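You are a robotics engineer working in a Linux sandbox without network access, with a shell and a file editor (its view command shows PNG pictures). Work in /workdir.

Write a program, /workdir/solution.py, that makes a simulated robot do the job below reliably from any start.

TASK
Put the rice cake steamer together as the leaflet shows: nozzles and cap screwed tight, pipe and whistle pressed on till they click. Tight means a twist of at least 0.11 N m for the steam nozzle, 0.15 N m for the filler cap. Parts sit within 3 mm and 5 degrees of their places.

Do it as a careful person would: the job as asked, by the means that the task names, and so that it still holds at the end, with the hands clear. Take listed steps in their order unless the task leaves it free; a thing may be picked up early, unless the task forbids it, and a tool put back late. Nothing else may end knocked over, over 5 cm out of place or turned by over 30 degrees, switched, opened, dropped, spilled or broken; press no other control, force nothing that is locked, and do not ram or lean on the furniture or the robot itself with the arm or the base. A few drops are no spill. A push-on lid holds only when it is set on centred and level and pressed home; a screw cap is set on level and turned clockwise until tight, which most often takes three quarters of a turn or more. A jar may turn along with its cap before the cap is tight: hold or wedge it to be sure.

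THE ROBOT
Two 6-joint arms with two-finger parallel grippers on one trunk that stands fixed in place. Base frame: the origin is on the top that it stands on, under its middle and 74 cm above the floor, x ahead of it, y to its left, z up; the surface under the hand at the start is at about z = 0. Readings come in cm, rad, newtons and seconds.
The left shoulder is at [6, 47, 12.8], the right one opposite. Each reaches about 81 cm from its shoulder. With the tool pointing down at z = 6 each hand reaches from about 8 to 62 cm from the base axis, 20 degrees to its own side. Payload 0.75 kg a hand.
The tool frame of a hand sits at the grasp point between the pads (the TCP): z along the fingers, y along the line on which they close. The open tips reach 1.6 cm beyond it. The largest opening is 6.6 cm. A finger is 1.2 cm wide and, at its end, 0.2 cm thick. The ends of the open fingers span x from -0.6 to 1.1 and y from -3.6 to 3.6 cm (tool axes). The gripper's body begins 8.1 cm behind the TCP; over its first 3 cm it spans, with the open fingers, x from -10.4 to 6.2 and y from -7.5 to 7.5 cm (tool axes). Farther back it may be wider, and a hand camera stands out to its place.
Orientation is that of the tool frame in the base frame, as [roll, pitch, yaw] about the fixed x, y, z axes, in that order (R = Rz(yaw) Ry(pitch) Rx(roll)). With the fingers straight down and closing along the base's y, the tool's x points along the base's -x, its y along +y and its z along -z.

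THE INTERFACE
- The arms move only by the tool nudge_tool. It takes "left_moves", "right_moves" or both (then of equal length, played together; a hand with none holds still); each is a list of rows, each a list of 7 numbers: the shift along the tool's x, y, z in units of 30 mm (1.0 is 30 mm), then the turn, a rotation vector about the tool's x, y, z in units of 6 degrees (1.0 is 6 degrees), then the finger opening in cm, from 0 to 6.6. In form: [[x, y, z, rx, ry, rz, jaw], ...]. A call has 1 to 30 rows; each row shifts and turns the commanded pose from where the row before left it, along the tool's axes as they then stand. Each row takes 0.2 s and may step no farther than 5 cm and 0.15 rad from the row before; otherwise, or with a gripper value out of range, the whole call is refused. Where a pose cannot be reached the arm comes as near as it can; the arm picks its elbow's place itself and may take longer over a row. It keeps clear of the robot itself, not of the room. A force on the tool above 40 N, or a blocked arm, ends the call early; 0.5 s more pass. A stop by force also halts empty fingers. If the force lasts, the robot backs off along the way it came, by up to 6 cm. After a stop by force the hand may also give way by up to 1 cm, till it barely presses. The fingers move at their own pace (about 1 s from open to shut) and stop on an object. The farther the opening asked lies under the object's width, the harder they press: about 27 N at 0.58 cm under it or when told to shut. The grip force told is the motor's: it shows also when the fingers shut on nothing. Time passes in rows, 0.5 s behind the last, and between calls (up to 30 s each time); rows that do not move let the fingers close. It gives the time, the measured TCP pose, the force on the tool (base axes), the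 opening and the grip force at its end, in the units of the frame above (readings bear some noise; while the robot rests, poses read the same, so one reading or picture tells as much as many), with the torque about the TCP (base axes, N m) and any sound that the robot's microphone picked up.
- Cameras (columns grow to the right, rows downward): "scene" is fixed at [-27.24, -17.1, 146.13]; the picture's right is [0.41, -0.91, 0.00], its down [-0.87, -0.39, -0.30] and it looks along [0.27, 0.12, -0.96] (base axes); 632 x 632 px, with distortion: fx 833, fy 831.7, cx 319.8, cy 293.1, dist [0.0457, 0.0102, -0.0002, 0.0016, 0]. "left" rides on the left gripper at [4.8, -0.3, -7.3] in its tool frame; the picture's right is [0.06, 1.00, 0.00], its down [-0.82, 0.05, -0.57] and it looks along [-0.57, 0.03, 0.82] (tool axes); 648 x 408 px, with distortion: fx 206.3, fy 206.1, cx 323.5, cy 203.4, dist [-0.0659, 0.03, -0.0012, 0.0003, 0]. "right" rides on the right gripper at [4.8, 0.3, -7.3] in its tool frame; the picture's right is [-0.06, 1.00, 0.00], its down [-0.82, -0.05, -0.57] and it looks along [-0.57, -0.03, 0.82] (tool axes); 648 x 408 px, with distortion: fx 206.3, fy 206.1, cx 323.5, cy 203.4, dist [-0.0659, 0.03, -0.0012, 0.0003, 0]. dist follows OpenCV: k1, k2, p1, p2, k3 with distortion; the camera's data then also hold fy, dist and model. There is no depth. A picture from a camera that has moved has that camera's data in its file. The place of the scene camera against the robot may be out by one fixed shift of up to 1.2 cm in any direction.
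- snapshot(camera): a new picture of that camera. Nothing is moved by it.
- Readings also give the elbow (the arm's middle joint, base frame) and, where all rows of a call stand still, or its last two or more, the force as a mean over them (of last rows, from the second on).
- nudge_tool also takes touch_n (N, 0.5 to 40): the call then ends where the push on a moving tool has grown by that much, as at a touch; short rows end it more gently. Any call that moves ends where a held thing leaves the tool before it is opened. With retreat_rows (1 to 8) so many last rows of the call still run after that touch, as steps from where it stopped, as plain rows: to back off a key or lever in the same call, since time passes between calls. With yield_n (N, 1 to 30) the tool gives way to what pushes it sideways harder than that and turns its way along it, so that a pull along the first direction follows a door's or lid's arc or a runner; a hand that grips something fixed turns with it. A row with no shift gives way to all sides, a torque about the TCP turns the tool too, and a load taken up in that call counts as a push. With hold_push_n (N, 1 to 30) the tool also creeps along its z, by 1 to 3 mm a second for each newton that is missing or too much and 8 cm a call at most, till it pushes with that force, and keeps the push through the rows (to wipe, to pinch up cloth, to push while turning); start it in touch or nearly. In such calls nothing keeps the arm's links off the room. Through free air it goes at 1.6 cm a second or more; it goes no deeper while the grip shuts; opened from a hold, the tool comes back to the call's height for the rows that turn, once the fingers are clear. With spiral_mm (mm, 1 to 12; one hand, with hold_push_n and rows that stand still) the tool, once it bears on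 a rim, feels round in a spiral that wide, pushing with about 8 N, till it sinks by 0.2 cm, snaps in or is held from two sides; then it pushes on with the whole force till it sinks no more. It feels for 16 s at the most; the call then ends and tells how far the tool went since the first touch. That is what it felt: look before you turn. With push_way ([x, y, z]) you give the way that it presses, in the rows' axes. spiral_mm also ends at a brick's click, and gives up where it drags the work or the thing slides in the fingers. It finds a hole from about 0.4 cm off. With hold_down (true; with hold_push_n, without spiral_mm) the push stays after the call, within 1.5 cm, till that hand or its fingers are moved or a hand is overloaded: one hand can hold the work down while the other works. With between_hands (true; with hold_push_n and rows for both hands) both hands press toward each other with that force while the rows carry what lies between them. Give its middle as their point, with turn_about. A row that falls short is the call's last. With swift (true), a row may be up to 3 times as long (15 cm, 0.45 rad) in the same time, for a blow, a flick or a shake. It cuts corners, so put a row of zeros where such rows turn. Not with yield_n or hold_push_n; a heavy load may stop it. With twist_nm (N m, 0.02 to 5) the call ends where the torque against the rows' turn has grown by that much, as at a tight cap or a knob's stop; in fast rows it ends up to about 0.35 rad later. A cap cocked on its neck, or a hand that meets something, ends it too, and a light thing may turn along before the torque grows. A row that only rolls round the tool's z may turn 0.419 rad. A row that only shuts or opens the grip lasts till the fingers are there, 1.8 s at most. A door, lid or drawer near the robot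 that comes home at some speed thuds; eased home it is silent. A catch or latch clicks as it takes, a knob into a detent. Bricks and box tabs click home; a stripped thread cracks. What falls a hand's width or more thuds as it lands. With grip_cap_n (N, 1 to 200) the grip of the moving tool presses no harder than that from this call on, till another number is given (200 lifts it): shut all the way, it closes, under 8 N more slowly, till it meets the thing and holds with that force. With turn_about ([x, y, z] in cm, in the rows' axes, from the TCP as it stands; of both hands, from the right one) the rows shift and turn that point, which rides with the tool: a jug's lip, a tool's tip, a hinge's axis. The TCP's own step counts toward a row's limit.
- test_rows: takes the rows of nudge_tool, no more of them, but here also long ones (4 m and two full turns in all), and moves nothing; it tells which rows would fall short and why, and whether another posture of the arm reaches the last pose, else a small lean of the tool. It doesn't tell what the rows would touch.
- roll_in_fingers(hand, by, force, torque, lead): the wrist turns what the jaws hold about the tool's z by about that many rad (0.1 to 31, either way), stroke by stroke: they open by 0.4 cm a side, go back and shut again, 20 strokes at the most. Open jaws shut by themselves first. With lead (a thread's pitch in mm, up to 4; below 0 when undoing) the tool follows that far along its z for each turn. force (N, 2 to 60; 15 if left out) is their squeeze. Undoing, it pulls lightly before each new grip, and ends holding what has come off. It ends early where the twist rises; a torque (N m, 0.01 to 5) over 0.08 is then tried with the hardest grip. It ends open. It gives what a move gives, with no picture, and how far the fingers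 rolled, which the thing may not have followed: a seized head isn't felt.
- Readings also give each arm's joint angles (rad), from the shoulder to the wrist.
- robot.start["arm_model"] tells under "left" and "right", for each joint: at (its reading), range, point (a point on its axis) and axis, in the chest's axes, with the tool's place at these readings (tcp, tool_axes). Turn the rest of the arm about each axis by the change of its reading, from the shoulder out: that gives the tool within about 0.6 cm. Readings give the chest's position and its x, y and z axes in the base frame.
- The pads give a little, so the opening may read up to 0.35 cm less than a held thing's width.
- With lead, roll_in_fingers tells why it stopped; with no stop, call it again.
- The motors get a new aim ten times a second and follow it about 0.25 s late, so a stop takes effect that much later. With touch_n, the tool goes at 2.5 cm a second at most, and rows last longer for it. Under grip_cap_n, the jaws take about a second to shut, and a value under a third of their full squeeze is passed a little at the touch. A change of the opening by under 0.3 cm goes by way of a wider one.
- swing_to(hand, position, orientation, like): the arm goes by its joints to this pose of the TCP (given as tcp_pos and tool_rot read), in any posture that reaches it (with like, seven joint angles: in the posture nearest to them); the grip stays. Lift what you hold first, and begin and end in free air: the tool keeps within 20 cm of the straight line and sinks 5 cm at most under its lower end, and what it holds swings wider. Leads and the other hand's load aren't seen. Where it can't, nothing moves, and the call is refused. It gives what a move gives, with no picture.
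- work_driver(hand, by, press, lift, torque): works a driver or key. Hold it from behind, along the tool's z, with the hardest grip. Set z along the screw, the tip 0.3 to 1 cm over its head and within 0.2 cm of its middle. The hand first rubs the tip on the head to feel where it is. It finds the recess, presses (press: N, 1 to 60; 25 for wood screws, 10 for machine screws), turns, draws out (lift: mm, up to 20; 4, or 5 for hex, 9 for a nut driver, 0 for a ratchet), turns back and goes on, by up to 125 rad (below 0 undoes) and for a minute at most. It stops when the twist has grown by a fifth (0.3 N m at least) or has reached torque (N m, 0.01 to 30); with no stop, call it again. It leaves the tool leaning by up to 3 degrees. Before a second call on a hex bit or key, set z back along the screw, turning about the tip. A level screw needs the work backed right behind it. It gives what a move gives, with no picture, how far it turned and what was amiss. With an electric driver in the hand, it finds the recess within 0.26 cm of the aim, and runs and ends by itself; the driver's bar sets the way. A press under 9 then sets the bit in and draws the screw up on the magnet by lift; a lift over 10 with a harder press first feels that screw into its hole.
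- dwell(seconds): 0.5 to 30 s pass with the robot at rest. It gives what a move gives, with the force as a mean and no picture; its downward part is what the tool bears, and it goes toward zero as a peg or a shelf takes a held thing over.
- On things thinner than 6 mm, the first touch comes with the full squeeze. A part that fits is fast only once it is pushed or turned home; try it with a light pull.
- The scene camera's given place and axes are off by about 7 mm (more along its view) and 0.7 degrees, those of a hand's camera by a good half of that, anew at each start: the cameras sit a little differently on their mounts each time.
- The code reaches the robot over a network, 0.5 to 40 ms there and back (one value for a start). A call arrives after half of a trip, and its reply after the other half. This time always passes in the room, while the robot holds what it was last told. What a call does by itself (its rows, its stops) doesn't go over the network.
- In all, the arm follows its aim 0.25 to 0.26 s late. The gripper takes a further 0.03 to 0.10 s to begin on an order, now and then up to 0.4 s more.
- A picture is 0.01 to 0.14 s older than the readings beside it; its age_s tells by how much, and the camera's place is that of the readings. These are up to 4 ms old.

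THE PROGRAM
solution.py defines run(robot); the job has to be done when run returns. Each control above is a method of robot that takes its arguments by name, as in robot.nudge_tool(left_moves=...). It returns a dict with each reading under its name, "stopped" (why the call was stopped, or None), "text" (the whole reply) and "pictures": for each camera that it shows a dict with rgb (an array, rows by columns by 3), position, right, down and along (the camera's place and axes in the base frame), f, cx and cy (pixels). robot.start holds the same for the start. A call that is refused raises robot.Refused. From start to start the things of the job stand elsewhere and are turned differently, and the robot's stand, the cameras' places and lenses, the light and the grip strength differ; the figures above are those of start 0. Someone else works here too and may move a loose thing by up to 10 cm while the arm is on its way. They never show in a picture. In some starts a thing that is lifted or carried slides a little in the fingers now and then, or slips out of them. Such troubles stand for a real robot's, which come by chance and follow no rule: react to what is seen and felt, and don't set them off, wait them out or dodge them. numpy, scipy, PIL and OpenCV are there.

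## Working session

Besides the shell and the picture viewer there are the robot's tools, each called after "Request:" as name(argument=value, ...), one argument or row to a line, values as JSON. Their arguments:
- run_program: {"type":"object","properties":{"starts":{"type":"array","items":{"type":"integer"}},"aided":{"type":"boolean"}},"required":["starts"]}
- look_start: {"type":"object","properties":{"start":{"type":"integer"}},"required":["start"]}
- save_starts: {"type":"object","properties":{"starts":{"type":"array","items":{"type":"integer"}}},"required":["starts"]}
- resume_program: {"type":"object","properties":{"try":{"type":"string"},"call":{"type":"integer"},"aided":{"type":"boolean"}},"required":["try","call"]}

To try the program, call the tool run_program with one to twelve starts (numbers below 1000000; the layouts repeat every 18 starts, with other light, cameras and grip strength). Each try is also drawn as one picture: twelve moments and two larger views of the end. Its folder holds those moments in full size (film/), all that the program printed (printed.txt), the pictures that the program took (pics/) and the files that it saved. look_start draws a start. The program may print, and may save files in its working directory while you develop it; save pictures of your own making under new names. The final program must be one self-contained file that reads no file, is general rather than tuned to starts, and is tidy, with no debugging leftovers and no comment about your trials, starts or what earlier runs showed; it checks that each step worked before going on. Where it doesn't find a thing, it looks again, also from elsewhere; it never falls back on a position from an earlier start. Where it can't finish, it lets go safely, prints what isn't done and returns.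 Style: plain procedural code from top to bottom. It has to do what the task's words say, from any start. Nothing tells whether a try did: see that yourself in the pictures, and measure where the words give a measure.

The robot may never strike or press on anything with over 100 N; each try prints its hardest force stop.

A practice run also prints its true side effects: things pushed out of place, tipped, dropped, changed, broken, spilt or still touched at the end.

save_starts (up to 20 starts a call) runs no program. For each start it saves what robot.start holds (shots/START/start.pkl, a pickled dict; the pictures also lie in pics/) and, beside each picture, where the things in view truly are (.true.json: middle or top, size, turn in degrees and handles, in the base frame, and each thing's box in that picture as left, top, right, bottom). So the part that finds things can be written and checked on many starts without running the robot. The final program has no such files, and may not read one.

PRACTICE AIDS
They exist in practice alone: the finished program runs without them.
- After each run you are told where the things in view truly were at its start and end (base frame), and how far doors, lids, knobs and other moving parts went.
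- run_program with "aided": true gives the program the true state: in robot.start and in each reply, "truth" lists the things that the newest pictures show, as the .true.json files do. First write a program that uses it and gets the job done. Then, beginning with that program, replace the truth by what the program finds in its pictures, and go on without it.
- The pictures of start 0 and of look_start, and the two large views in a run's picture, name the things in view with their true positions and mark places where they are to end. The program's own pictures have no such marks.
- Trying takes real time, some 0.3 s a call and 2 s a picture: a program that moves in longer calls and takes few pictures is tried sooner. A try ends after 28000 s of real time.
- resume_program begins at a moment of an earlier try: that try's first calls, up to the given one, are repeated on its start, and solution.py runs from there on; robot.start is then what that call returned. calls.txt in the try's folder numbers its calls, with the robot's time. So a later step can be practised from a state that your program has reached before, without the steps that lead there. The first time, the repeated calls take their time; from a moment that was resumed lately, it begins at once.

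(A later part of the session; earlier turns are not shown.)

```bash
cd /workdir && cat src/a_base.py src/d_motion.py
```

```text
"""Assembles the rice cake steamer in the order of its leaflet.

Each hand first looks round with its camera. That finds the boiler and the parts, and calibrates the arm.
Then part after part is picked up, measured in the fingers, put on, screwed tight or pressed till it clicks,
and checked. After any trouble the robot looks anew where things are, and takes the step up again.
Lengths are in cm; poses are 4 x 4 matrices in the base frame.
"""
import re
from collections import namedtuple
from itertools import chain, product

import cv2
import numpy as np
from scipy.ndimage import gaussian_filter, maximum_filter
from scipy.optimize import least_squares
from scipy.spatial.transform import Rotation

# Every part is a solid of revolution. wall: (radius, height) from the foot up; rims: the corners of
# the wall that show as a crease; bore, socket: radius of the hole in its top and in its foot;
# tint: middle and spread of log(R/G) and log(G/B) in white light; lies: its tilt on its side, if not 90.
BRASS, STEEL = (0.25, 1.0, 0.2, 0.6), (0.0, 0.03, 0.13, 0.2)
SHAPES = {
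    "ring": dict(wall=[(1.89, 0), (1.89, 0.48)], bore=1.35, socket=1.35, rims=[1], tint=(0.95, 0.2, 0.4, 0.25)),
    "cap": dict(wall=[(1.855, 0), (1.855, 1.98)], bore=0, socket=1.35, rims=[1], tint=STEEL),
    "nozzle": dict(wall=[(1.96, 0), (1.96, 1.2), (1.46, 1.201), (1.46, 2.2), (1.21, 2.6)], bore=0, socket=0.52,
                   rims=[1, 4], tint=BRASS, lies=113),
    "pipe": dict(wall=[(0.625, 0), (0.625, 6.5)], bore=0.42, socket=0.42, rims=[1], tint=(0.48, 0.52, 0.36, 0.42)),
    "whistle": dict(wall=[(1.08, 0), (1.08, 2.15), (0.49, 2.74)], bore=0.19, socket=0.68, rims=[1, 2], tint=STEEL),
    "mould": dict(wall=[(2.04, 0), (2.04, 7.0)], bore=1.51, socket=1.51, rims=[1], tint=(0.2, 0.55, 0.15, 0.3)),
    "lid": dict(wall=[(1.15, 0), (1.45, 0.799), (2.09, 0.8), (2.09, 1.17), (0.82, 1.35), (0.82, 2.95), (0.6, 3.1)],
                bore=0, rims=[3, 4], tint=(0.48, 0.33, 0.22, 0.22), lies=127),
    "upturned cap": dict(wall=[(1.855, 0), (1.855, 1.98)], bore=1.35, rims=[1], tint=STEEL),
    "upturned nozzle": dict(wall=[(1.21, 0), (1.46, 0.4), (1.46, 1.399), (1.96, 1.4), (1.96, 2.6)], bore=0.52,
                            rims=[3, 4], tint=BRASS),
    "neck": dict(wall=[(1.31, 0), (1.31, 1.38), (1.05, 1.74)], bore=1.04, rims=[], tint=STEEL),
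    "ringed neck": dict(wall=[(1.89, 0), (1.89, 0.48), (1.31, 0.481), (1.31, 1.38), (1.05, 1.74)], bore=1.04, rims=[1],
                        tint=STEEL),
    "stud": dict(wall=[(0.49, 0), (0.49, 0.78), (0.39, 0.95)], bore=0, rims=[], tint=BRASS),
    "spigot": dict(wall=[(0.38, 0), (0.38, 1.1), (0.3, 1.3)], bore=0, rims=[], tint=BRASS),
}
TUBES = ("ring", "pipe", "mould")  # alike at both ends
MAT, DECK = 0.8, 8.42  # heights of the mats and of the boiler's top
BODY, HANDLES = np.array([[0, 0, 0], [7.5, 14.1, DECK]]), np.array([[0, 0, 6.3], [3.8, 16.3, 0.7]])  # middle, half size
STUDS = [(-3.41, y) for y in (9.9, 3.3, -3.3, -9.9)]  # in the boiler's frame: x away from the robot
NECK, SPIGOT = (4.0, 6.6), (4.0, -6.6)
STOCK = {"right": dict(nozzle=4, ring=1, cap=1, whistle=1, pipe=1), "left": dict(mould=4, lid=4)}
# The leaflet's steps: part, place on the boiler, height of the part's foot above the boiler's top.
JOB = ([("ring", NECK, 0), ("cap", NECK, 0.5)] + [("nozzle", stud, 0) for stud in STUDS]
       + [("pipe", SPIGOT, 0), ("whistle", SPIGOT, 5.4)]
       + [("mould", stud, 1.17) for stud in STUDS[::-1]] + [("lid", stud, 7.37) for stud in STUDS[::-1]])
THREADS = {"cap": (0.6, 0.15), "nozzle": (0.45, 0.11)}  # depth of the thread, twist that counts as tight (N m)
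CLICKING = ("pipe", "whistle")
SNUG = ("ring", "cap", "nozzle", "pipe", "whistle")
# How the fingers take a part: radius there, height of their tips above its foot, force.
GRIPS = {"ring": (1.88, 0.12, 25), "cap": (1.87, 0.6, 20), "nozzle": (1.95, 0.35, 20), "pipe": (0.65, 3.5, 40),
         "whistle": (1.08, 0.5, 40), "mould": (2.04, 4.6, 15), "lid": (0.86, 1.65, 12),
         "upturned cap": (1.87, 0.4, 20), "upturned nozzle": (1.95, 1.2, 20)}
JOINTS = [0, 1, 3, 4, 5, 6]
STIFFNESS = np.array([43, 265, 227, 10.4, 37, 10.4])  # of the joints, N m a radian

UP = np.array([0, 0, 1.0])
inv, norm = np.linalg.inv, np.linalg.norm
arms = {}
world = {}


class Trouble(Exception):
    """A step did not work out."""


# ---------------------------------------------------------------- geometry

def turn(vector):
    return cv2.Rodrigues(np.asarray(vector, float))[0]


def turn_of(R):
    return Rotation.from_matrix(R).as_rotvec()


def frame(position, R=np.eye(3)):
    T = np.eye(4)
    T[:3, :3], T[:3, 3] = R, position
    return T


def apply(T, points):
    return np.asarray(points) @ T[:3, :3].T + T[:3, 3]


def squared(columns):
    """The rotation matrix nearest to three rounded axes."""
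    u, _, vt = np.linalg.svd(np.array(columns).T)
    return u @ vt


def planar(x, y, angle):
    return frame([x, y, 0], turn([0, 0, angle]))


def raised(pose, by):
    return frame([0, 0, by]) @ pose


def tipping(axis):
    """The shortest turn that takes the vertical onto an axis."""
    about = np.cross(UP, axis)
    return turn(about / (norm(about) + 1e-9) * np.arctan2(norm(about), axis[2]))


def pointing(yaw, lean=0):
    """Fingers down, the camera looking towards yaw, and the tips swung that way by lean (degrees)."""
    return turn([0, 0, np.radians(yaw)]) @ turn([0, -np.radians(lean), 0]) @ np.diag([-1.0, 1.0, -1.0])


def height(kind):
    return SHAPES[kind]["wall"][-1][1]


def radius(kind):
    return max(r for r, _ in SHAPES[kind]["wall"])


def name_of(thing):
    """Which of the leaflet's parts a thing is; its kind tells the shape that it shows."""
    return thing.get("part", thing["kind"])


def foot_of(thing):
    return apply(world["boiler"], thing["at"]) if "at" in thing else thing["foot"]


def pose_of(thing):
    """Only a part that does not stand upright has an axis noted."""
    return frame(foot_of(thing), tipping(thing.get("axis", UP)))


def middle_of(thing):
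    return apply(pose_of(thing), UP * height(thing["kind"]) / 2)


def stack(seat):
    """What stands on the boiler at a place, from the bottom up."""
    return [fitting for fitting in world["fittings"] if norm(fitting["at"][:2] - seat[:2]) < 1]


def in_sight():
    """The uppermost thing at each place on the boiler."""
    return [fitting for fitting in world["fittings"] if fitting is stack(fitting["at"])[-1]]


# ---------------------------------------------------------------- kinematics

def forward(arm, q):
    """Tool pose of the nominal arm, with each joint's axis and a point on it."""
    T, axes, points = np.eye(4), [], []
    for axis, point, angle in zip(arm["axes"], arm["points"], q - arm["at"]):
        axes.append(T[:3, :3] @ axis)
        points.append(apply(T, point))
        R = turn(axis * angle)
        T = T @ frame(point - R @ point, R)
    return T @ arm["tool"], np.array(axes), np.array(points)


def inverse(arm, goal, q):
    """Joint angles near q that put the nominal arm's tool at a pose."""
    for _ in range(40):
        T, axes, points = forward(arm, q)
        error = np.r_[goal[:3, 3] - T[:3, 3], 20 * turn_of(goal[:3, :3] @ T[:3, :3].T)]
        if abs(error).max() < 1e-4:
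            break
        J = np.c_[np.cross(axes, T[:3, 3] - points), 20 * axes].T
        q = q + np.clip(np.linalg.solve(J.T @ J + 0.01 * np.eye(6), J.T @ error), -0.3, 0.3)
    return q


def true_tool(arm, q):
    """arm['errors'] holds six joint offsets, the shift of the base, and the camera's shift and turn."""
    return arm["base"] @ frame(arm["errors"][6:9]) @ forward(arm, q + arm["errors"][:6])[0]


def true_mount(arm):
    return arm["mount"] @ frame(arm["errors"][9:12], turn(arm["errors"][12:]))


def joints_for(arm, pose, near):
    """Joint readings at which the tool truly is at a pose."""
    offsets = arm["errors"][:6]
    return inverse(arm, frame(-arm["errors"][6:9]) @ inv(arm["base"]) @ pose, near + offsets) - offsets


def note(reply):
    """Takes the readings of a reply over."""
    for hand, arm in arms.items():
        R = Rotation.from_euler("xyz", reply[hand + "_tool_rot"]).as_matrix()
        arm["read"] = frame(reply[hand + "_tcp_pos"], R)
        arm["q"] = inverse(arm, arm["read"], np.array(reply[hand + "_joint angles"])[JOINTS])
        arm["width"] = reply[hand + "_grip_width"]
    world["heard"] += reply.get("heard") or ""
    return reply


def call(control, **arguments):
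    try:
        return getattr(world["robot"], control)(**arguments)
    except world["robot"].Refused as refusal:
        raise Trouble("the robot refused: %s" % refusal)


def camera_pose(picture):
    return frame(picture["position"], squared([picture["right"], picture["down"], picture["along"]]))


def set_up(robot):
    """Starts the records of both arms and of the bare boiler, whose place is not known yet."""
    world.update(robot=robot, boiler=None, parts=[], tried=[], searched=[], heard="", busy="right",
                 fittings=[dict(kind="stud", at=np.r_[place, DECK]) for place in STUDS]
                 + [dict(kind="neck", at=np.r_[NECK, DECK]), dict(kind="spigot", at=np.r_[SPIGOT, DECK])])
    chest = np.array(robot.start["chest position"]) * [0, 0, 1]
    for hand, side in (("right", -1), ("left", 1)):
        model = robot.start["arm_model"][hand]
        axes = np.array(model["axis"])[JOINTS]
        arms[hand] = dict(hand=hand, side=side, axes=axes / norm(axes, axis=1)[:, None],
                          points=np.array(model["point"])[JOINTS] + chest, at=np.array(model["at"])[JOINTS],
                          range=np.array(model["range"])[JOINTS],
                          tool=frame(model["tcp"] + chest, squared(model["tool_axes"])),
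                          errors=np.zeros(15), base=np.eye(4), white=np.ones(3), bias=np.zeros(6), jaw=6.6, held=None)
    note(robot.start)
    for hand, arm in arms.items():
        arm["aim"], arm["clockwise"] = arm["read"], np.sign(arm["axes"][5] @ arm["tool"][:3, 2])
        picture = robot.start["pictures"][hand]
        arm["mount"] = inv(arm["read"]) @ camera_pose(picture)
        arm["lens"] = {key: picture[key] for key in ("f", "fy", "cx", "cy", "dist")}
        arm["lens"]["size"] = picture["rgb"].shape[:2]


# ---------------------------------------------------------------- moving

YAWS = np.arange(-180, 180, 6)
BLOCKS = [((-3.2, -7.5, -10.2), (3.2, 7.5, -8.1)), ((4, -1.5, -8.8), (6.3, 1.5, -6.7)),  # rail, camera
          ((-10.4, -2.3, -15), (-4, 2.3, -10.5)), ((-2.8, -2.8, -14), (2.8, 2.8, -12))]  # rear block, wrist
BULK = np.array([point for corners in BLOCKS
                 for point in product(*(np.linspace(a, b, 2 + int((b - a) / 2.4)) for a, b in zip(*corners)))])


def tool_now(arm):
    return true_tool(arm, arm["q"])


def reach_of(arm, pose):
    """The vector from the shoulder to the wrist."""
    return apply(inv(arm["base"]) @ pose, [0, 0, -20]) - arm["points"][1]


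def posture(arm, pose):
    """Joint readings for a tool pose, elbow up and the wrist not wound round."""
    wrist = reach_of(arm, pose)
    q = np.array([np.arctan2(wrist[1], wrist[0]) * arm["axes"][0][2], 0, 1.6, 0, 1.4, 0])
    T, axes, _ = forward(arm, q)
    D = T[:3, :3].T @ pose[:3, :3]
    q[5] = np.arctan2(D[1, 0] - D[0, 1], D[0, 0] + D[1, 1]) * (axes[5] @ T[:3, 2])
    return joints_for(arm, pose, q)


def attainable(arm, pose):
    q = posture(arm, pose)
    return norm(true_tool(arm, q) - pose) < 0.5 and (q == np.clip(q, *arm["range"].T)).all()


def lead(arm, q, way, push):
    """How far each joint's command must run ahead of it: against sag, against friction if it is to move
    the given way, and to push down with so many newtons."""
    T, axes, points = forward(arm, q)
    lever = norm((T[:3, 3] - points[0])[:2])
    sag = np.radians([0, 0.029 * lever - 0.22, 0.4, 0, 0, 0])
    friction = np.radians([0.15, 0.5 + 0.0113 * lever, 0.4, 0.2, 0.25, 0.25])
    load = -push * np.cross(axes, T[:3, 3] - points)[:, 2] / 100
    return arm["bias"] - sag + way * friction + load / STIFFNESS


def aim_afresh(arm):
    """Makes the commanded pose known again by giving it outright."""
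    pose = forward(arm, arm["q"] + lead(arm, arm["q"], 0, 0))[0]
    arm["aim"] = arm["read"]
    note(call("swing_to", hand=arm["hand"], position=pose[:3, 3].tolist(),
              orientation=Rotation.from_matrix(pose[:3, :3]).as_euler("xyz").tolist()))
    arm["aim"] = pose


def row(arm, shift, swing):
    """A shift (cm) and a turn (rad) of the tool in the units of nudge_tool."""
    return [*(shift / 3).tolist(), *(np.degrees(swing) / 6).tolist(), float(arm["jaw"])]


def send(arm, commands, **options):
    """Plays a list of commanded joint angles, one or more rows each."""
    rows = []
    for q in commands:
        start, end = arm["aim"], forward(arm, q)[0]
        shift, swing = end[:3, 3] - start[:3, 3], turn_of(start[:3, :3].T @ end[:3, :3])
        count = 1 + int(max(norm(shift) / 4.8, norm(swing) / 0.145))
        for k in range(count):
            local = (start[:3, :3] @ turn(swing * k / count)).T @ shift
            rows.append(row(arm, local / count, swing / count))
        arm["aim"] = end
    for k in range(0, len(rows), 30):
        reply = note(call("nudge_tool", **{arm["hand"] + "_moves": rows[k:k + 30]}, **options))
        if "out of reach" in reply["text"]:
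            reply["stopped"] = "out of reach"
        if reply["stopped"]:
            trace("  STOPPED", reply["stopped"][:90])
            aim_afresh(arm)
            break
    return reply


def line(arm, q0, q1, count):
    """Tool poses on the straight line between two postures, turning as the joints would."""
    start, end = true_tool(arm, q0)[:3, 3], true_tool(arm, q1)[:3, 3]
    return [frame(start + s * (end - start), true_tool(arm, q0 + s * (q1 - q0))[:3, :3])
            for s in np.arange(1, count + 1) / count]


def move(arm, *goals, pace=2.5, push=0, **options):
    """Straight lines through the goals at pace cm a row, with sag and friction allowed for."""
    q, commands = arm["q"], []
    for goal in goals:
        if not attainable(arm, goal):
            raise Trouble("a place is out of the %s hand's reach" % arm["hand"])
        q1 = posture(arm, goal)
        length = max(norm(goal[:3, 3] - true_tool(arm, q)[:3, 3]) / pace, abs(q1 - q).max() / 0.13)
        count = 1 + int(length)
        for pose in line(arm, q, q1, count):
            before, q = q, joints_for(arm, pose, q)
            way = np.sign(q - before) * (abs(q - before) > 5e-4 / count)
            commands.append(q + lead(arm, q, way, push))
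    commands += [commands[-1], q + lead(arm, q, way * (push > 0), push)]
    reply = send(arm, commands, **options)
    arm["miss"] = (q - arm["q"]) * (way != 0)
    return reply


def go(arm, *goals, **options):
    """A move that must not be stopped."""
    stopped = move(arm, *goals, **options)["stopped"]
    if stopped:
        raise Trouble("the %s hand was stopped on its way (%s)" % (arm["hand"], stopped))


def settle(arm, goal, across=0.06, along=0.12, pace=1.2):
    """Goes to a pose in free air and corrects until the tool is within the given distances of it."""
    for attempt in range(8):
        go(arm, goal, pace=pace)
        now = tool_now(arm)
        off, tilt = now[:3, 3] - goal[:3, 3], norm(np.cross(now[:3, 2], goal[:3, 2]))
        arm["bias"] = arm["bias"] + 0.5 * np.clip(arm["miss"], -0.015, 0.015)
        slack = 1 + attempt / 4
        if norm(off[:2]) < across * slack and abs(off[2]) < along * slack and tilt < 0.012 * slack:
            return
    trace("  unsettled", off, np.degrees(tilt))
    if norm(off) > 0.5:
        raise Trouble("the hand does not get to its place")


def dip(arm, depth):
    """Sinks by the shoulder alone: the other joints stay stuck in their friction, so the tool does not drift."""
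    q, command = arm["q"], inverse(arm, arm["aim"], arm["q"])
    T, axes, points = forward(arm, q)
    angle = -depth / np.cross(axes[1], T[:3, 3] - points[1])[2]
    first = max(command[1], q[1] + lead(arm, q, np.sign(angle), 0)[1], key=lambda start: start * angle)
    send(arm, [np.r_[command[0], first + share * angle, command[2:]] for share in (0, 0.2, 0.4, 0.6, 0.8, 1, 1, 1)])


def set_jaw(arm, opening, force=200):
    arm["jaw"] = opening
    rows = [row(arm, np.zeros(3), np.zeros(3))] * 3
    note(call("nudge_tool", **{arm["hand"] + "_moves": rows}, grip_cap_n=force))


def hand_points(arm, opening):
    """Points on the fingers, throughout the gripper's body and on the held part, in the tool frame."""
    points = [finger(-1, opening), finger(1, opening), BULK]
    if arm["held"]:
        points.append(hull(arm["held"]["kind"], arm["held"]["grip"]))
    return np.vstack(points)


def room_at(points, ignore=(), lift=0):
    """How far points are from the robot's stand, from each thing, from the boiler (if they were higher by lift)
    and from where the leaflet may stand."""
    posts = [(0, 0, 5, 9), (-1, 0, 3.5, 60)]
    posts += [(*arm["points"][0][:2], *size) for arm in arms.values() for size in ((10, 3), (5.5, 15))]
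    for thing in world["parts"] + world["fittings"]:
        if not any(thing is other for other in ignore):
            axis, r = thing.get("axis", UP), radius(thing["kind"])
            for share in (0, 0.5, 1) if "axis" in thing else (1,):
                x, y, z = foot_of(thing) + share * height(thing["kind"]) * axis
                posts.append((x, y, r, z + r * norm(axis[:2])))
    posts = np.array(posts)
    x, y, z = np.moveaxis(points, -1, 0)
    things = np.maximum(norm(points[..., None, :2] - posts[:, :2], axis=-1) - posts[:, 2], z[..., None] - posts[:, 3])
    local = apply(inv(world["boiler"]), points) + np.multiply.outer(lift, UP)
    boiler = np.minimum(*((abs(local - middle) - half).max(-1) for middle, half in (BODY, HANDLES))) - 0.4
    fallen = [middle_of(part)[0] for part in world["parts"] if "axis" in part and part["merit"] > 0.55]
    front = np.clip(max([0] + fallen) + 4, 33, 38)
    leaflet = np.max([front + 0.25 * z - x, abs(y) - 36, z - 25], axis=0)
    return np.concatenate([things, boiler[..., None], leaflet[..., None]], -1)


def gaps(arm, poses, opening, ignore=()):
    """For each pose, how far the hand is from being out of reach, from the table and from all that stands about.
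    The fingertips and what they hold may come down onto the table and the boiler."""
    shape = hand_points(arm, opening)
    points, low = np.array([apply(pose, shape) for pose in poses]), shape[:, 2] > -2
    lift = 1.9 * np.outer([on_boiler(pose[:3, 3]) for pose in poses], low)
    reach = [min(59.5 - norm(w), norm(w[:2]) - 7) for w in (reach_of(arm, pose) for pose in poses)]
    table = (points[..., 2] + 3.5 * low - 2 * MAT).min(1)
    return np.c_[reach, table, room_at(points, [arm["held"], *ignore], lift).min(1)]


def route(arm, goal):
    """The way up, across and down to a pose, no higher and no farther round than it takes to keep clear of
    everything; None if there is none."""
    direct = [tool_now(arm)] + line(arm, arm["q"], posture(arm, goal), 16)
    least, room, best = np.inf, -np.inf, None
    for up, down, aside in sorted(product(range(0, 21, 2), range(0, 21, 2), (0, 5, 10, -5)),
                                  key=lambda way: way[0] + way[1] + 2 * abs(way[2])):
        path = [frame([aside * (1 - abs(k / 8 - 1)), 0, up + (down - up) * k / 16]) @ T for k, T in enumerate(direct)]
        corners = [path[0]] * (up > 0) + [path[8]] * (aside != 0) + [path[16]] * (down > 0)
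        free = gaps(arm, path, max(arm["width"], arm["jaw"]))
        detour = up + down + 2 * abs(aside)
        cost = np.sum(np.maximum(2 - free, 0) ** 2 + 30 * np.maximum(0.3 - free, 0)) + 0.1 * detour
        if cost < least and all(attainable(arm, corner) for corner in corners):
            least, room, best = cost, free.min(), corners + [goal]
        if room > 2:
            break
    trace("  travel", goal[:3, 3].round(1), "room %.1f" % room, len(best)) if room < 1.2 else 0
    return best if room > -0.8 else None


def travel(arm, goal):
    way = route(arm, goal)
    if way is None:
        raise Trouble("the %s hand has no free way" % arm["hand"])
    go(arm, *way)


def allowed(arm, poses, margin=0.8):
    """Whether the robot itself can take the hand through the poses, and a margin nearer to its shoulder."""
    inward = -reach_of(arm, poses[-1]) * [1, 1, 0]
    spare = frame(margin * (inward / norm(inward) - [0, 0, 1])) @ poses[-1]
    path = line(arm, arm["q"], posture(arm, raised(poses[0], 4)), 3)[:2] + list(poses) + [spare]
    aims = [arm["aim"]] + [forward(arm, posture(arm, pose))[0] for pose in path]
    steps = [inv(a) @ b for a, b in zip(aims, aims[1:])]
    rows = [row(arm, step[:3, 3], turn_of(step[:3, :3])) for step in steps]
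    short = re.search(r"fall short: row [\d, ]+", call("test_rows", **{arm["hand"] + "_moves": rows})["text"])
    return not short or max(map(int, re.findall(r"\d+", short.group()))) < 3


def best_yaw(arm, poses_for, opening, ignore, yaws, margin=0.8):
    """The yaw at which the poses leave most room and are easy on the wrist, or None if none will do."""
    ranked = []
    for yaw in yaws:
        poses = poses_for(yaw)
        q = posture(arm, poses[0])
        free = gaps(arm, poses, opening, ignore).min()
        if free > -0.3 and abs(q[5]) < 2.85 and q[4] > 0.35 and q[2] < 3.0:
            cramped = max(0, 18 - norm(reach_of(arm, poses[0])[:2]))
            ranked.append((min(free, 1.5) - 0.2 * abs(q[5]) - 0.3 * abs(q[3]) - 0.1 * cramped, yaw, free))
    for _, yaw, free in sorted(ranked, reverse=True):
        if allowed(arm, poses_for(yaw), margin):
            trace("  yaw", yaw, "room %.1f" % free) if free < 1 else 0
            return yaw
    return None
```

```bash
cd /workdir && sed -n 1,400p src/e_steps.py
```

```text
# ---------------------------------------------------------------- looking round

# Poses of the left hand to look from (x, y, z, yaw, lean); the right hand's are their mirror image.
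MAT_VIEWS = [(24, 29, 22, 0, 0), (20, 30, 17, -50, 20), (20, 24, 20, -90, -15), (10, 24, 19, -90, -15),
             (7, 27, 18, -140, 0)]
BOILER_VIEWS = [(17, 4, 22, -90, 0), (16, -2, 19, -80, 0), (19, 0, 19, -45, 0), (17, 5, 19, 0, 0),
                (18, 5, 19, -135, 10), (15, 0, 19, -90, 25)]
WIDER_VIEWS = [(30, 40, 20, 0, 0), (28, 32, 20, -90, -10), (22, 38, 22, 40, 0), (14, 30, 22, -90, -20),
               (12, 16, 22, -90, -20), (25, 16, 24, -70, -20), (26, 4, 26, -80, -10), (12, 6, 26, -90, -10)]


def station(arm, x, y, z, yaw, lean=0):
    return frame([x, y * arm["side"], z], pointing(yaw * arm["side"], lean))


def park(arm):
    pose = station(arm, 24, 36, 26, -30)
    if world["boiler"] is None:
        move(arm, pose)
    else:
        travel(arm, pose)


def take_over(arm):
    """Only one hand works at a time; the other waits out of the way."""
    if world["busy"] != arm["hand"]:
        park(arms[world["busy"]])
    world["busy"] = arm["hand"]


def survey(arm):
    """Calibrates an arm, and finds the boiler and the parts on that arm's side."""
    known = world["boiler"]
    take_over(arm)
    for extra in (0, 2, 4):
        views = []
        for place in MAT_VIEWS + BOILER_VIEWS:
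            move(arm, raised(station(arm, *place), extra))
            views.append(look(arm))
        parts = solve_survey(arm, views[:len(MAT_VIEWS)], views[len(MAT_VIEWS):], STOCK[arm["hand"]])
        if parts is not None:
            if known is not None and norm((known - world["boiler"])[:2, 3]) < 4:
                arm["base"], world["boiler"] = known @ inv(world["boiler"]), known
                for part in parts:
                    part["foot"] = apply(arm["base"], part["foot"])
            world["parts"] += parts
            trace("survey", [(p["kind"], p["foot"][:2].round(1).tolist()) for p in parts])
            return
    raise Trouble("the boiler was not found")


def tour(arm, places):
    """Pictures from those of the places that the hand can get to, lifted clear of all that stands about."""
    take_over(arm)
    if not arm["held"]:
        arm["jaw"] = 6.6
    for place in places:
        poses = (raised(station(arm, *place), up) for up in range(0, 13, 2))
        pose = next((pose for pose in poses if gaps(arm, [pose, raised(pose, -2)], 6.6).min() > 2), None)
        way = pose is not None and attainable(arm, pose) and allowed(arm, [pose]) and route(arm, pose)
        if way:
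            go(arm, *way)
            yield look(arm)


def fittings_seen(view):
    """The things on the boiler that show about where they should be, each with its foot as seen."""
    return [(fitting, hit.foot) for fitting in in_sight() if norm(foot_of(fitting) - view["eye"][:3, 3]) < 28
            for hit in [locate(view, fitting["kind"], foot_of(fitting), 1)] if hit and hit.quality > 0.42]


def track_boiler(view, seat=None):
    """Corrects the boiler's pose from what shows on it, mainly from the thing at the seat.
    Returns how many things were seen, whether that one was, and how far the seat has shifted."""
    pairs = fittings_seen(view)
    if not pairs:
        return 0, False, np.inf
    model, seen = np.array([(complex(*foot_of(fitting)[:2]), complex(*foot[:2])) for fitting, foot in pairs]).T
    weights = np.array([10 if seat is not None and norm((fitting["at"] - seat)[:2]) < 1 else 1 for fitting, _ in pairs])
    trace("  boiler", ["%s%.2f%+.2fj" % ("*" * int(w > 1), (b - a).real, (b - a).imag) for a, b, w in zip(model, seen, weights)])
    a, b = np.average(model, weights=weights), np.average(seen, weights=weights)
    angle = np.angle(np.vdot(model - a, weights * (seen - b)) + 10)
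    origin = b - np.exp(1j * angle) * a
    world["boiler"] = planar(origin.real, origin.imag, angle) @ world["boiler"]
    return len(model), weights.max() > 1, abs(b - a)


def find_boiler(arm):
    """Looks at the boiler from several places until the pictures agree on where it stands. Returns them."""
    views, poses = [], [world["boiler"]]
    for view in tour(arm, BOILER_VIEWS + WIDER_VIEWS):
        match = match_boiler(view, 0.03)
        views, poses, counts = views + [view], poses + ([match[0]] if match else []), []
        for pose in poses:
            world["boiler"] = pose
            counts.append(sum(len(fittings_seen(view)) for view in views))
        agreed = len(views) > 1 and max(counts) > 5
        world["boiler"] = poses[np.argmax(counts) if agreed else 0]
        if agreed:
            track_boiler(max(views, key=lambda view: len(fittings_seen(view))))
            trace("boiler found again", (poses[0] - world["boiler"])[:2, 3], counts)
            return views
    raise Trouble("the boiler was not found")


def missing(hand):
    """How many parts of each kind from that hand's side are neither on the boiler nor at a known place."""
    known = [name_of(thing) for thing in world["parts"] + world["fittings"]]
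    return {kind: count - known.count(kind) for kind, count in STOCK[hand].items() if count > known.count(kind)}


def nearest_arm(thing):
    """The arm that gets straight down onto a thing best; the one at work keeps it if there is little in it."""
    above = frame(middle_of(thing) + [0, 0, 5], pointing(0))
    return min(arms.values(), key=lambda arm: (norm(reach_of(arm, above)) > 57,
               norm(foot_of(thing) - arm["points"][1]) - 8 * (arm["hand"] == world["busy"])))


def close_ups(thing):
    """Pictures of a thing from several sides."""
    arm = nearest_arm(thing)
    above = middle_of(thing) * [1, arm["side"], 1] + [0, 0, height(thing["kind"]) / 2 + 6]
    return tour(arm, [(*(above + pointing(yaw) @ [back, 0, 0]), yaw, lean) for yaw, lean, back
                      in ((-90, 20, 2), (-50, 20, 2), (-130, 10, 2), (0, 10, 0), (-70, 40, 3), (-140, 20, 7))])


def search(views, kind, least):
    """Looks into the places where a part of a kind seems to be, and notes the best find of at least that merit.
    Places that were looked into before give way to new ones."""
    standing = gather(views, {kind: 2}, levels, 0.5, world["parts"] + world["fittings"])
    finds = []
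    for place in [middle_of(part) for part in standing] + suspects(views, kind)[:30]:
        finds.append(make_out(views, kind, place))
        if finds[-1]["merit"] > 0.62:
            break

    def promise(part):
        return part["merit"] - 0.1 * sum(norm(middle_of(part) - place) < 2 for place in world["searched"])

    for part in sorted(finds, key=promise, reverse=True)[:2]:
        trace("  suspect", part["kind"], middle_of(part), part.get("axis"), "%.2f" % part["merit"], "of", len(finds))
        world["searched"].append(middle_of(part))
        plain = part["merit"] > 0.62 and "axis" not in part and part["foot"][2] in levels(kind)
        if part["merit"] > least - 0.1 and not plain:
            world["parts"].append(part)
            nearer = list(close_ups(part))
            forget(part)
            part = make_out(nearer + views, kind, middle_of(part))
        if part["merit"] > least:
            trace("found", part["kind"], middle_of(part), part.get("axis"), "%.2f" % part["merit"])
            world["parts"].append(part)
            return True
    return False


def take_stock(hand):
    """Checks the places of the loose parts on one side, and searches ever more widely for those that are gone."""
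    arm, other = arms[hand], arms["left" if hand == "right" else "right"]
    views = list(tour(arm, MAT_VIEWS))
    for part in [part for part in world["parts"] if name_of(part) in STOCK[hand]]:
        hits = [hit for hit in (locate(view, part["kind"], part["foot"], 0.6) for view in views) if hit]
        if "axis" not in part and sum(hit.quality ** 3 for hit in hits) > 0.2:
            part["foot"] = max(hits, key=lambda hit: hit.quality).foot
        else:
            forget(part)
    trace("stock: missing", missing(hand))
    for arm, places, least in ((arm, [], 0.52), (arm, WIDER_VIEWS, 0.5), (other, WIDER_VIEWS[4:] + MAT_VIEWS, 0.46)):
        if missing(hand):
            views += tour(arm, places)
        for kind, count in missing(hand).items():
            while count and search(views, kind, least):
                count -= 1


def forget(part):
    world["parts"] = [other for other in world["parts"] if other is not part]


# ---------------------------------------------------------------- picking up

LEANS, STEEP_LEANS = (0, 15, 25, -15, 35, -25), (45, 55, 65, 75, -65, -75, -55, 85, -85, -45, -35)


def on_rib(part):
    return part["kind"] == "ring" and "axis" not in part and MAT + 0.4 < part["foot"][2] < DECK - 1


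def slanted(part, lean):
    """Whether the hand comes and goes along its fingers rather than straight down and up."""
    return "axis" in part or lean not in LEANS


def grasp_pose(part, yaw, lean=0, back=0, along=0.35):
    """yaw and lean count from the part's axis. along: where that axis crosses the ends of the pads, on the tool's x."""
    r, tip, _ = GRIPS[part["kind"]]
    tip = -0.1 if on_rib(part) else tip + 0.5 * np.sin(np.radians(abs(lean)))
    past = np.sign(lean) * min(0.35, 0.3 * r) * (lean not in LEANS)
    pose = pose_of(part) @ frame(pointing(yaw) @ [-past, 0, -tip], pointing(yaw, lean)) @ frame([-along, 0, -1.55])
    return pose @ frame([0, 0, -back]) if slanted(part, lean) else raised(pose, back)


def opening_for(kind):
    return 2 * GRIPS[kind][0] + 1.2


def clearance(kind):
    """How far the fingers must rise from their grip to be clear of the part."""
    return height(kind) - GRIPS[kind][1] + 1.5


def reaches(arm, kind, foot, lean):
    """Whether the hand gets a part to a place at that lean without stretching."""
    way = foot - arm["points"][1]
    pose = grasp_pose(dict(kind=kind, foot=foot + [0, 0, 4]), np.degrees(np.arctan2(way[1], way[0])), abs(lean))
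    return norm(reach_of(arm, pose)) < 57


def grasp_yaw(arm, part, lean, margin):
    """The best yaw for a grasp that keeps the fingertips off what the part rests on and has not failed before."""
    kind, yaws = part["kind"], YAWS
    if on_rib(part):
        places = np.array([p["foot"][:2] for p in world["parts"] if p["kind"] in STOCK["right"]])
        row = np.linalg.eigh(np.cov(places.T))[1][:, 1]
        yaws = yaws[abs(np.cos(np.radians(yaws)) * row[0] + np.sin(np.radians(yaws)) * row[1]) < 0.72]
    elif "axis" in part:
        tips = np.vstack([finger(side, opening_for(kind)) for side in (-1, 1)])
        lowest = lowest_point(kind, pose_of(part))
        yaws = [yaw for yaw in yaws if apply(grasp_pose(part, yaw, lean), tips)[:, 2].min() > lowest]
    yaws = [yaw for yaw in yaws if all(norm(grasp_pose(part, yaw, lean) - pose) > 0.6 for pose in world["tried"])]
    return best_yaw(arm, lambda yaw: [grasp_pose(part, yaw, lean, back) for back in (clearance(kind) + 1.5, 0)],
                    opening_for(kind), [part], yaws, margin)


def spare_spots(kind):
    """Free spots on the boiler to set a part down on, those that lie best for both hands first."""
    spots = [np.array([x, y, DECK]) for x in (3.5, 0.5) for y in np.arange(-10.5, 11, 1.5)]
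    for thing in world["fittings"] + world["parts"]:
        if thing is not arms[world["busy"]]["held"]:
            apart = radius(kind) + radius(thing["kind"]) + 1.5
            spots = [spot for spot in spots if norm((apply(world["boiler"], spot) - foot_of(thing))[:2]) > apart]
    return sorted(spots, key=lambda spot: abs(apply(world["boiler"], spot)[1]))


def leans_for(part, cramped):
    """The leans of the hand to try on a part, the handiest first. One on its head is to be swung onto its side."""
    if "upturned" in part["kind"]:
        return 35, -35, 45, -45, 25, -25
    return LEANS + STEEP_LEANS * ("axis" in part or cramped)


def fetch(kind, seat, vain):
    """Picks up a part of a kind so that the hand can take it to its seat, by way of a spare spot if need be.
    vain: the hands and leans that have proved to have no room at the seat."""
    parts = sorted((part for part in world["parts"] if name_of(part) == kind),
                   key=lambda part: (part["foot"][2] < DECK - 1, "axis" not in part, -part["foot"][0]))
    for margin, goal, part in product((0.8, 0.2), [seat] + spare_spots(kind)[:1], parts):
        either_end = kind in TUBES and part.get("axis", UP)[2] < 0.3
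        for lean, arm, _ in product(leans_for(part, margin < 0.5), arms.values(), range(1 + either_end)):
            if either_end:
                part.update(foot=part["foot"] + height(kind) * part["axis"], axis=-part["axis"])
            if goal is seat and (arm["hand"], lean) in vain:
                continue
            if reaches(arm, kind, part["foot"], lean) and reaches(arm, kind, apply(world["boiler"], goal), lean):
                yaw = grasp_yaw(arm, part, lean, margin)
                if yaw is not None:
                    return pick(arm, part, yaw, lean)
    world["tried"] = []
    raise Trouble("no %s was found within reach" % kind)


def pick(arm, part, yaw, lean):
    """Closes in on a part, looking again on the way, and lifts it."""
    kind, askew = part["kind"], "axis" in part
    trace("pick", kind, part["foot"].round(1), part.get("axis"), arm["hand"], "yaw", yaw, "lean", lean)
    take_over(arm)
    world["tried"].append(grasp_pose(part, yaw, lean))
    arm["jaw"] = opening_for(kind)
    travel(arm, grasp_pose(part, yaw, lean, clearance(kind) + 3.5))
    for back, leeway, precision in ((clearance(kind), 0.7, (0.15, 0.3)), (0, 0.3, (0.08, 0.12))):
        hit = locate(look(arm), kind, part["foot"], axis=part.get("axis"))
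        trace("  seen", hit and (hit.foot - part["foot"], hit.axis, np.round(hit[2:], 2)))
        if hit is None or norm(hit.foot - part["foot"]) > leeway * (1 + slanted(part, lean)):
            raise Trouble("the %s is not where it was" % kind)
        part.update(dict(foot=hit.foot, axis=hit.axis) if askew else dict(foot=hit.foot))
        settle(arm, grasp_pose(part, yaw, lean, back), *precision)
    set_jaw(arm, 0, GRIPS[kind][2])
    if not grips(arm, kind):
        raise Trouble("the fingers did not close on the %s" % kind)
    part.update(grip=inv(tool_now(arm)) @ pose_of(part), lean=lean, quality=0, troubles=0)
    arm["held"], world["tried"], world["searched"] = part, [], []
    if slanted(part, lean):
        go(arm, raised(tool_now(arm), 2), raised(tool_now(arm), 2) @ frame([0, 0, -4]), pace=1)
    else:
        go(arm, raised(tool_now(arm), 3), pace=1)
    measure_grip(arm, look(arm), pushed=askew)


def grips(arm, kind):
    """Whether the fingers stand as far apart as the part is wide."""
    return abs(arm["width"] + 0.1 - 2 * GRIPS[kind][0]) < 0.3


def measure_grip(arm, view, pushed=False):
    """Measures how the held part sits in the fingers. It may have slid down, or been pushed up and swung."""
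    part = arm["held"]
    kind, slack = part["kind"], np.array([0.1, 0.1, 0.1, 0.025, 0.02, 0])
    known, pads = view["tool"] @ part["grip"], view["tool"] @ frame([0.35, 0, 1])
    pose, quality, _ = fit([view], kind, known, slack, WIDE)
    slides, swings = -np.arange(0.4, max(clearance(kind) - 1.5, 1.3), 0.4), np.linspace(-0.5, 0.5, 11)
    likely = product((-0.4, 0, 0.4, 0.8), swings[3:8]) if pushed else product(slides, [0])
    for share, changes in ((0.88, likely), (0.7, product(np.r_[slides, 0:2.1:0.4], swings))):
        for rise, swing in changes if quality < share * max(0.48, part["quality"]) else []:
            guess = raised(pads @ frame([0, 0, 0], turn([0, swing, 0])) @ inv(pads) @ known, rise)
            other, merit, _ = fit([view], kind, guess, slack, WIDE)
            merit -= 0.03 + 0.05 * abs(rise) + 0.3 * abs(swing)
            if merit > quality:
                pose, quality = other, merit
    grip = inv(view["tool"]) @ pose
    trace("  grip", grip[:3, 3] - part["grip"][:3, 3], np.degrees(grip[:2, 2] - part["grip"][:2, 2]).round(1), "q %.2f w %.2f" % (quality, arm["width"]))
    if quality < 0.3 or not grips(arm, kind):
        raise Trouble("the %s does not sit in the fingers" % kind)
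    part.update(grip=grip, quality=quality)


# ---------------------------------------------------------------- putting on

def holding_pose(part, seat, yaw, up=0):
    """The tool pose that has the held part upright, so far above a place on the boiler."""
    R = tipping(pointing(yaw) @ part["grip"][:3, 2]).T @ pointing(yaw)
    return frame(apply(world["boiler"], seat) + [0, 0, up] - R @ part["grip"][:3, 3], R)


def held_foot(arm):
    """Where the foot of the held part is, in the boiler's frame."""
    return apply(inv(world["boiler"]) @ tool_now(arm), arm["held"]["grip"][:3, 3])


def entry_height(seat):
    """How far above its seat a part meets the end of what it goes onto."""
    return max([seat[2]] + [thing["at"][2] + height(thing["kind"]) for thing in stack(seat)]) - seat[2]


def past_held(arm, view):
    """The picture without what the held part hides."""
    blot(view, hull(arm["held"]["kind"], view["tool"] @ arm["held"]["grip"]))
    return view


def viewing_shift(arm, seat):
    """The shift of the hand from above a seat, in its own axes, that best shows what stands there
    without stretching the arm."""
    above = [holding_pose(arm["held"], seat, yaw, entry_height(seat) + 3) for yaw in range(0, 360, 30)]

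    def merit(shift):
        view = past_held(arm, view_from(arm, above[0] @ shift, arm["width"]))
        free = [sample(view["free"], contour(view, thing["kind"], pose_of(thing))[1]).mean()
                for thing in stack(seat)[-1:]]
        stretch = min(max(norm(reach_of(arm, pose)), norm(reach_of(arm, pose @ shift))) for pose in above)
        return min(free + [0.97]) - 0.025 * norm(shift[:3, 3]) - 0.2 * max(0, stretch - 58.5)

    return max((frame(above[0][:3, :3].T @ way) for way in product(range(-10, 7), (0, 2, 4, 6), (0, 3))), key=merit)


def carry(arm, seat):
    """Brings the held part to above a place on the boiler. Returns the hand's yaw, or None if it has no room there."""
    part, below, entry = arm["held"], stack(seat), entry_height(seat)
    asides, yaws = (viewing_shift(arm, seat), np.eye(4)), YAWS

    def viewing(yaw):
        return holding_pose(part, seat, yaw, entry + 3) @ aside

    for attempt in range(5):
        for aside in asides:
            yaw = best_yaw(arm, lambda yaw: [holding_pose(part, seat, yaw, entry + 2), viewing(yaw),
                                             holding_pose(part, seat, yaw)], arm["width"] + 1, below, yaws)
            if yaw is not None:
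                break
        else:
            return None
        travel(arm, viewing(yaw))
        view = look(arm)
        measure_grip(arm, view)
        count, seen, shift = track_boiler(past_held(arm, view), seat)
        if count == 0 and (below or not attempt):
            find_boiler(arm)
        elif count == 0 or shift < 0.5 and (seen or count > 2 or not below or attempt > 1):
            go(arm, holding_pose(part, seat, yaw, entry + 2), pace=1.5)
            return yaw
        if below and not seen and attempt < 2:
            yaws = yaws[abs(yaws - yaw) > 20]
    raise Trouble("the place of the %s is not in sight" % part["kind"])


def hover(arm, seat, yaw, pushed=False):
    """Centres the held part just above what it is to go onto."""
    for _ in range(3):
        pose = holding_pose(arm["held"], seat, yaw, entry_height(seat) + 0.5)
        settle(arm, pose, 0.06, 0.15)
```

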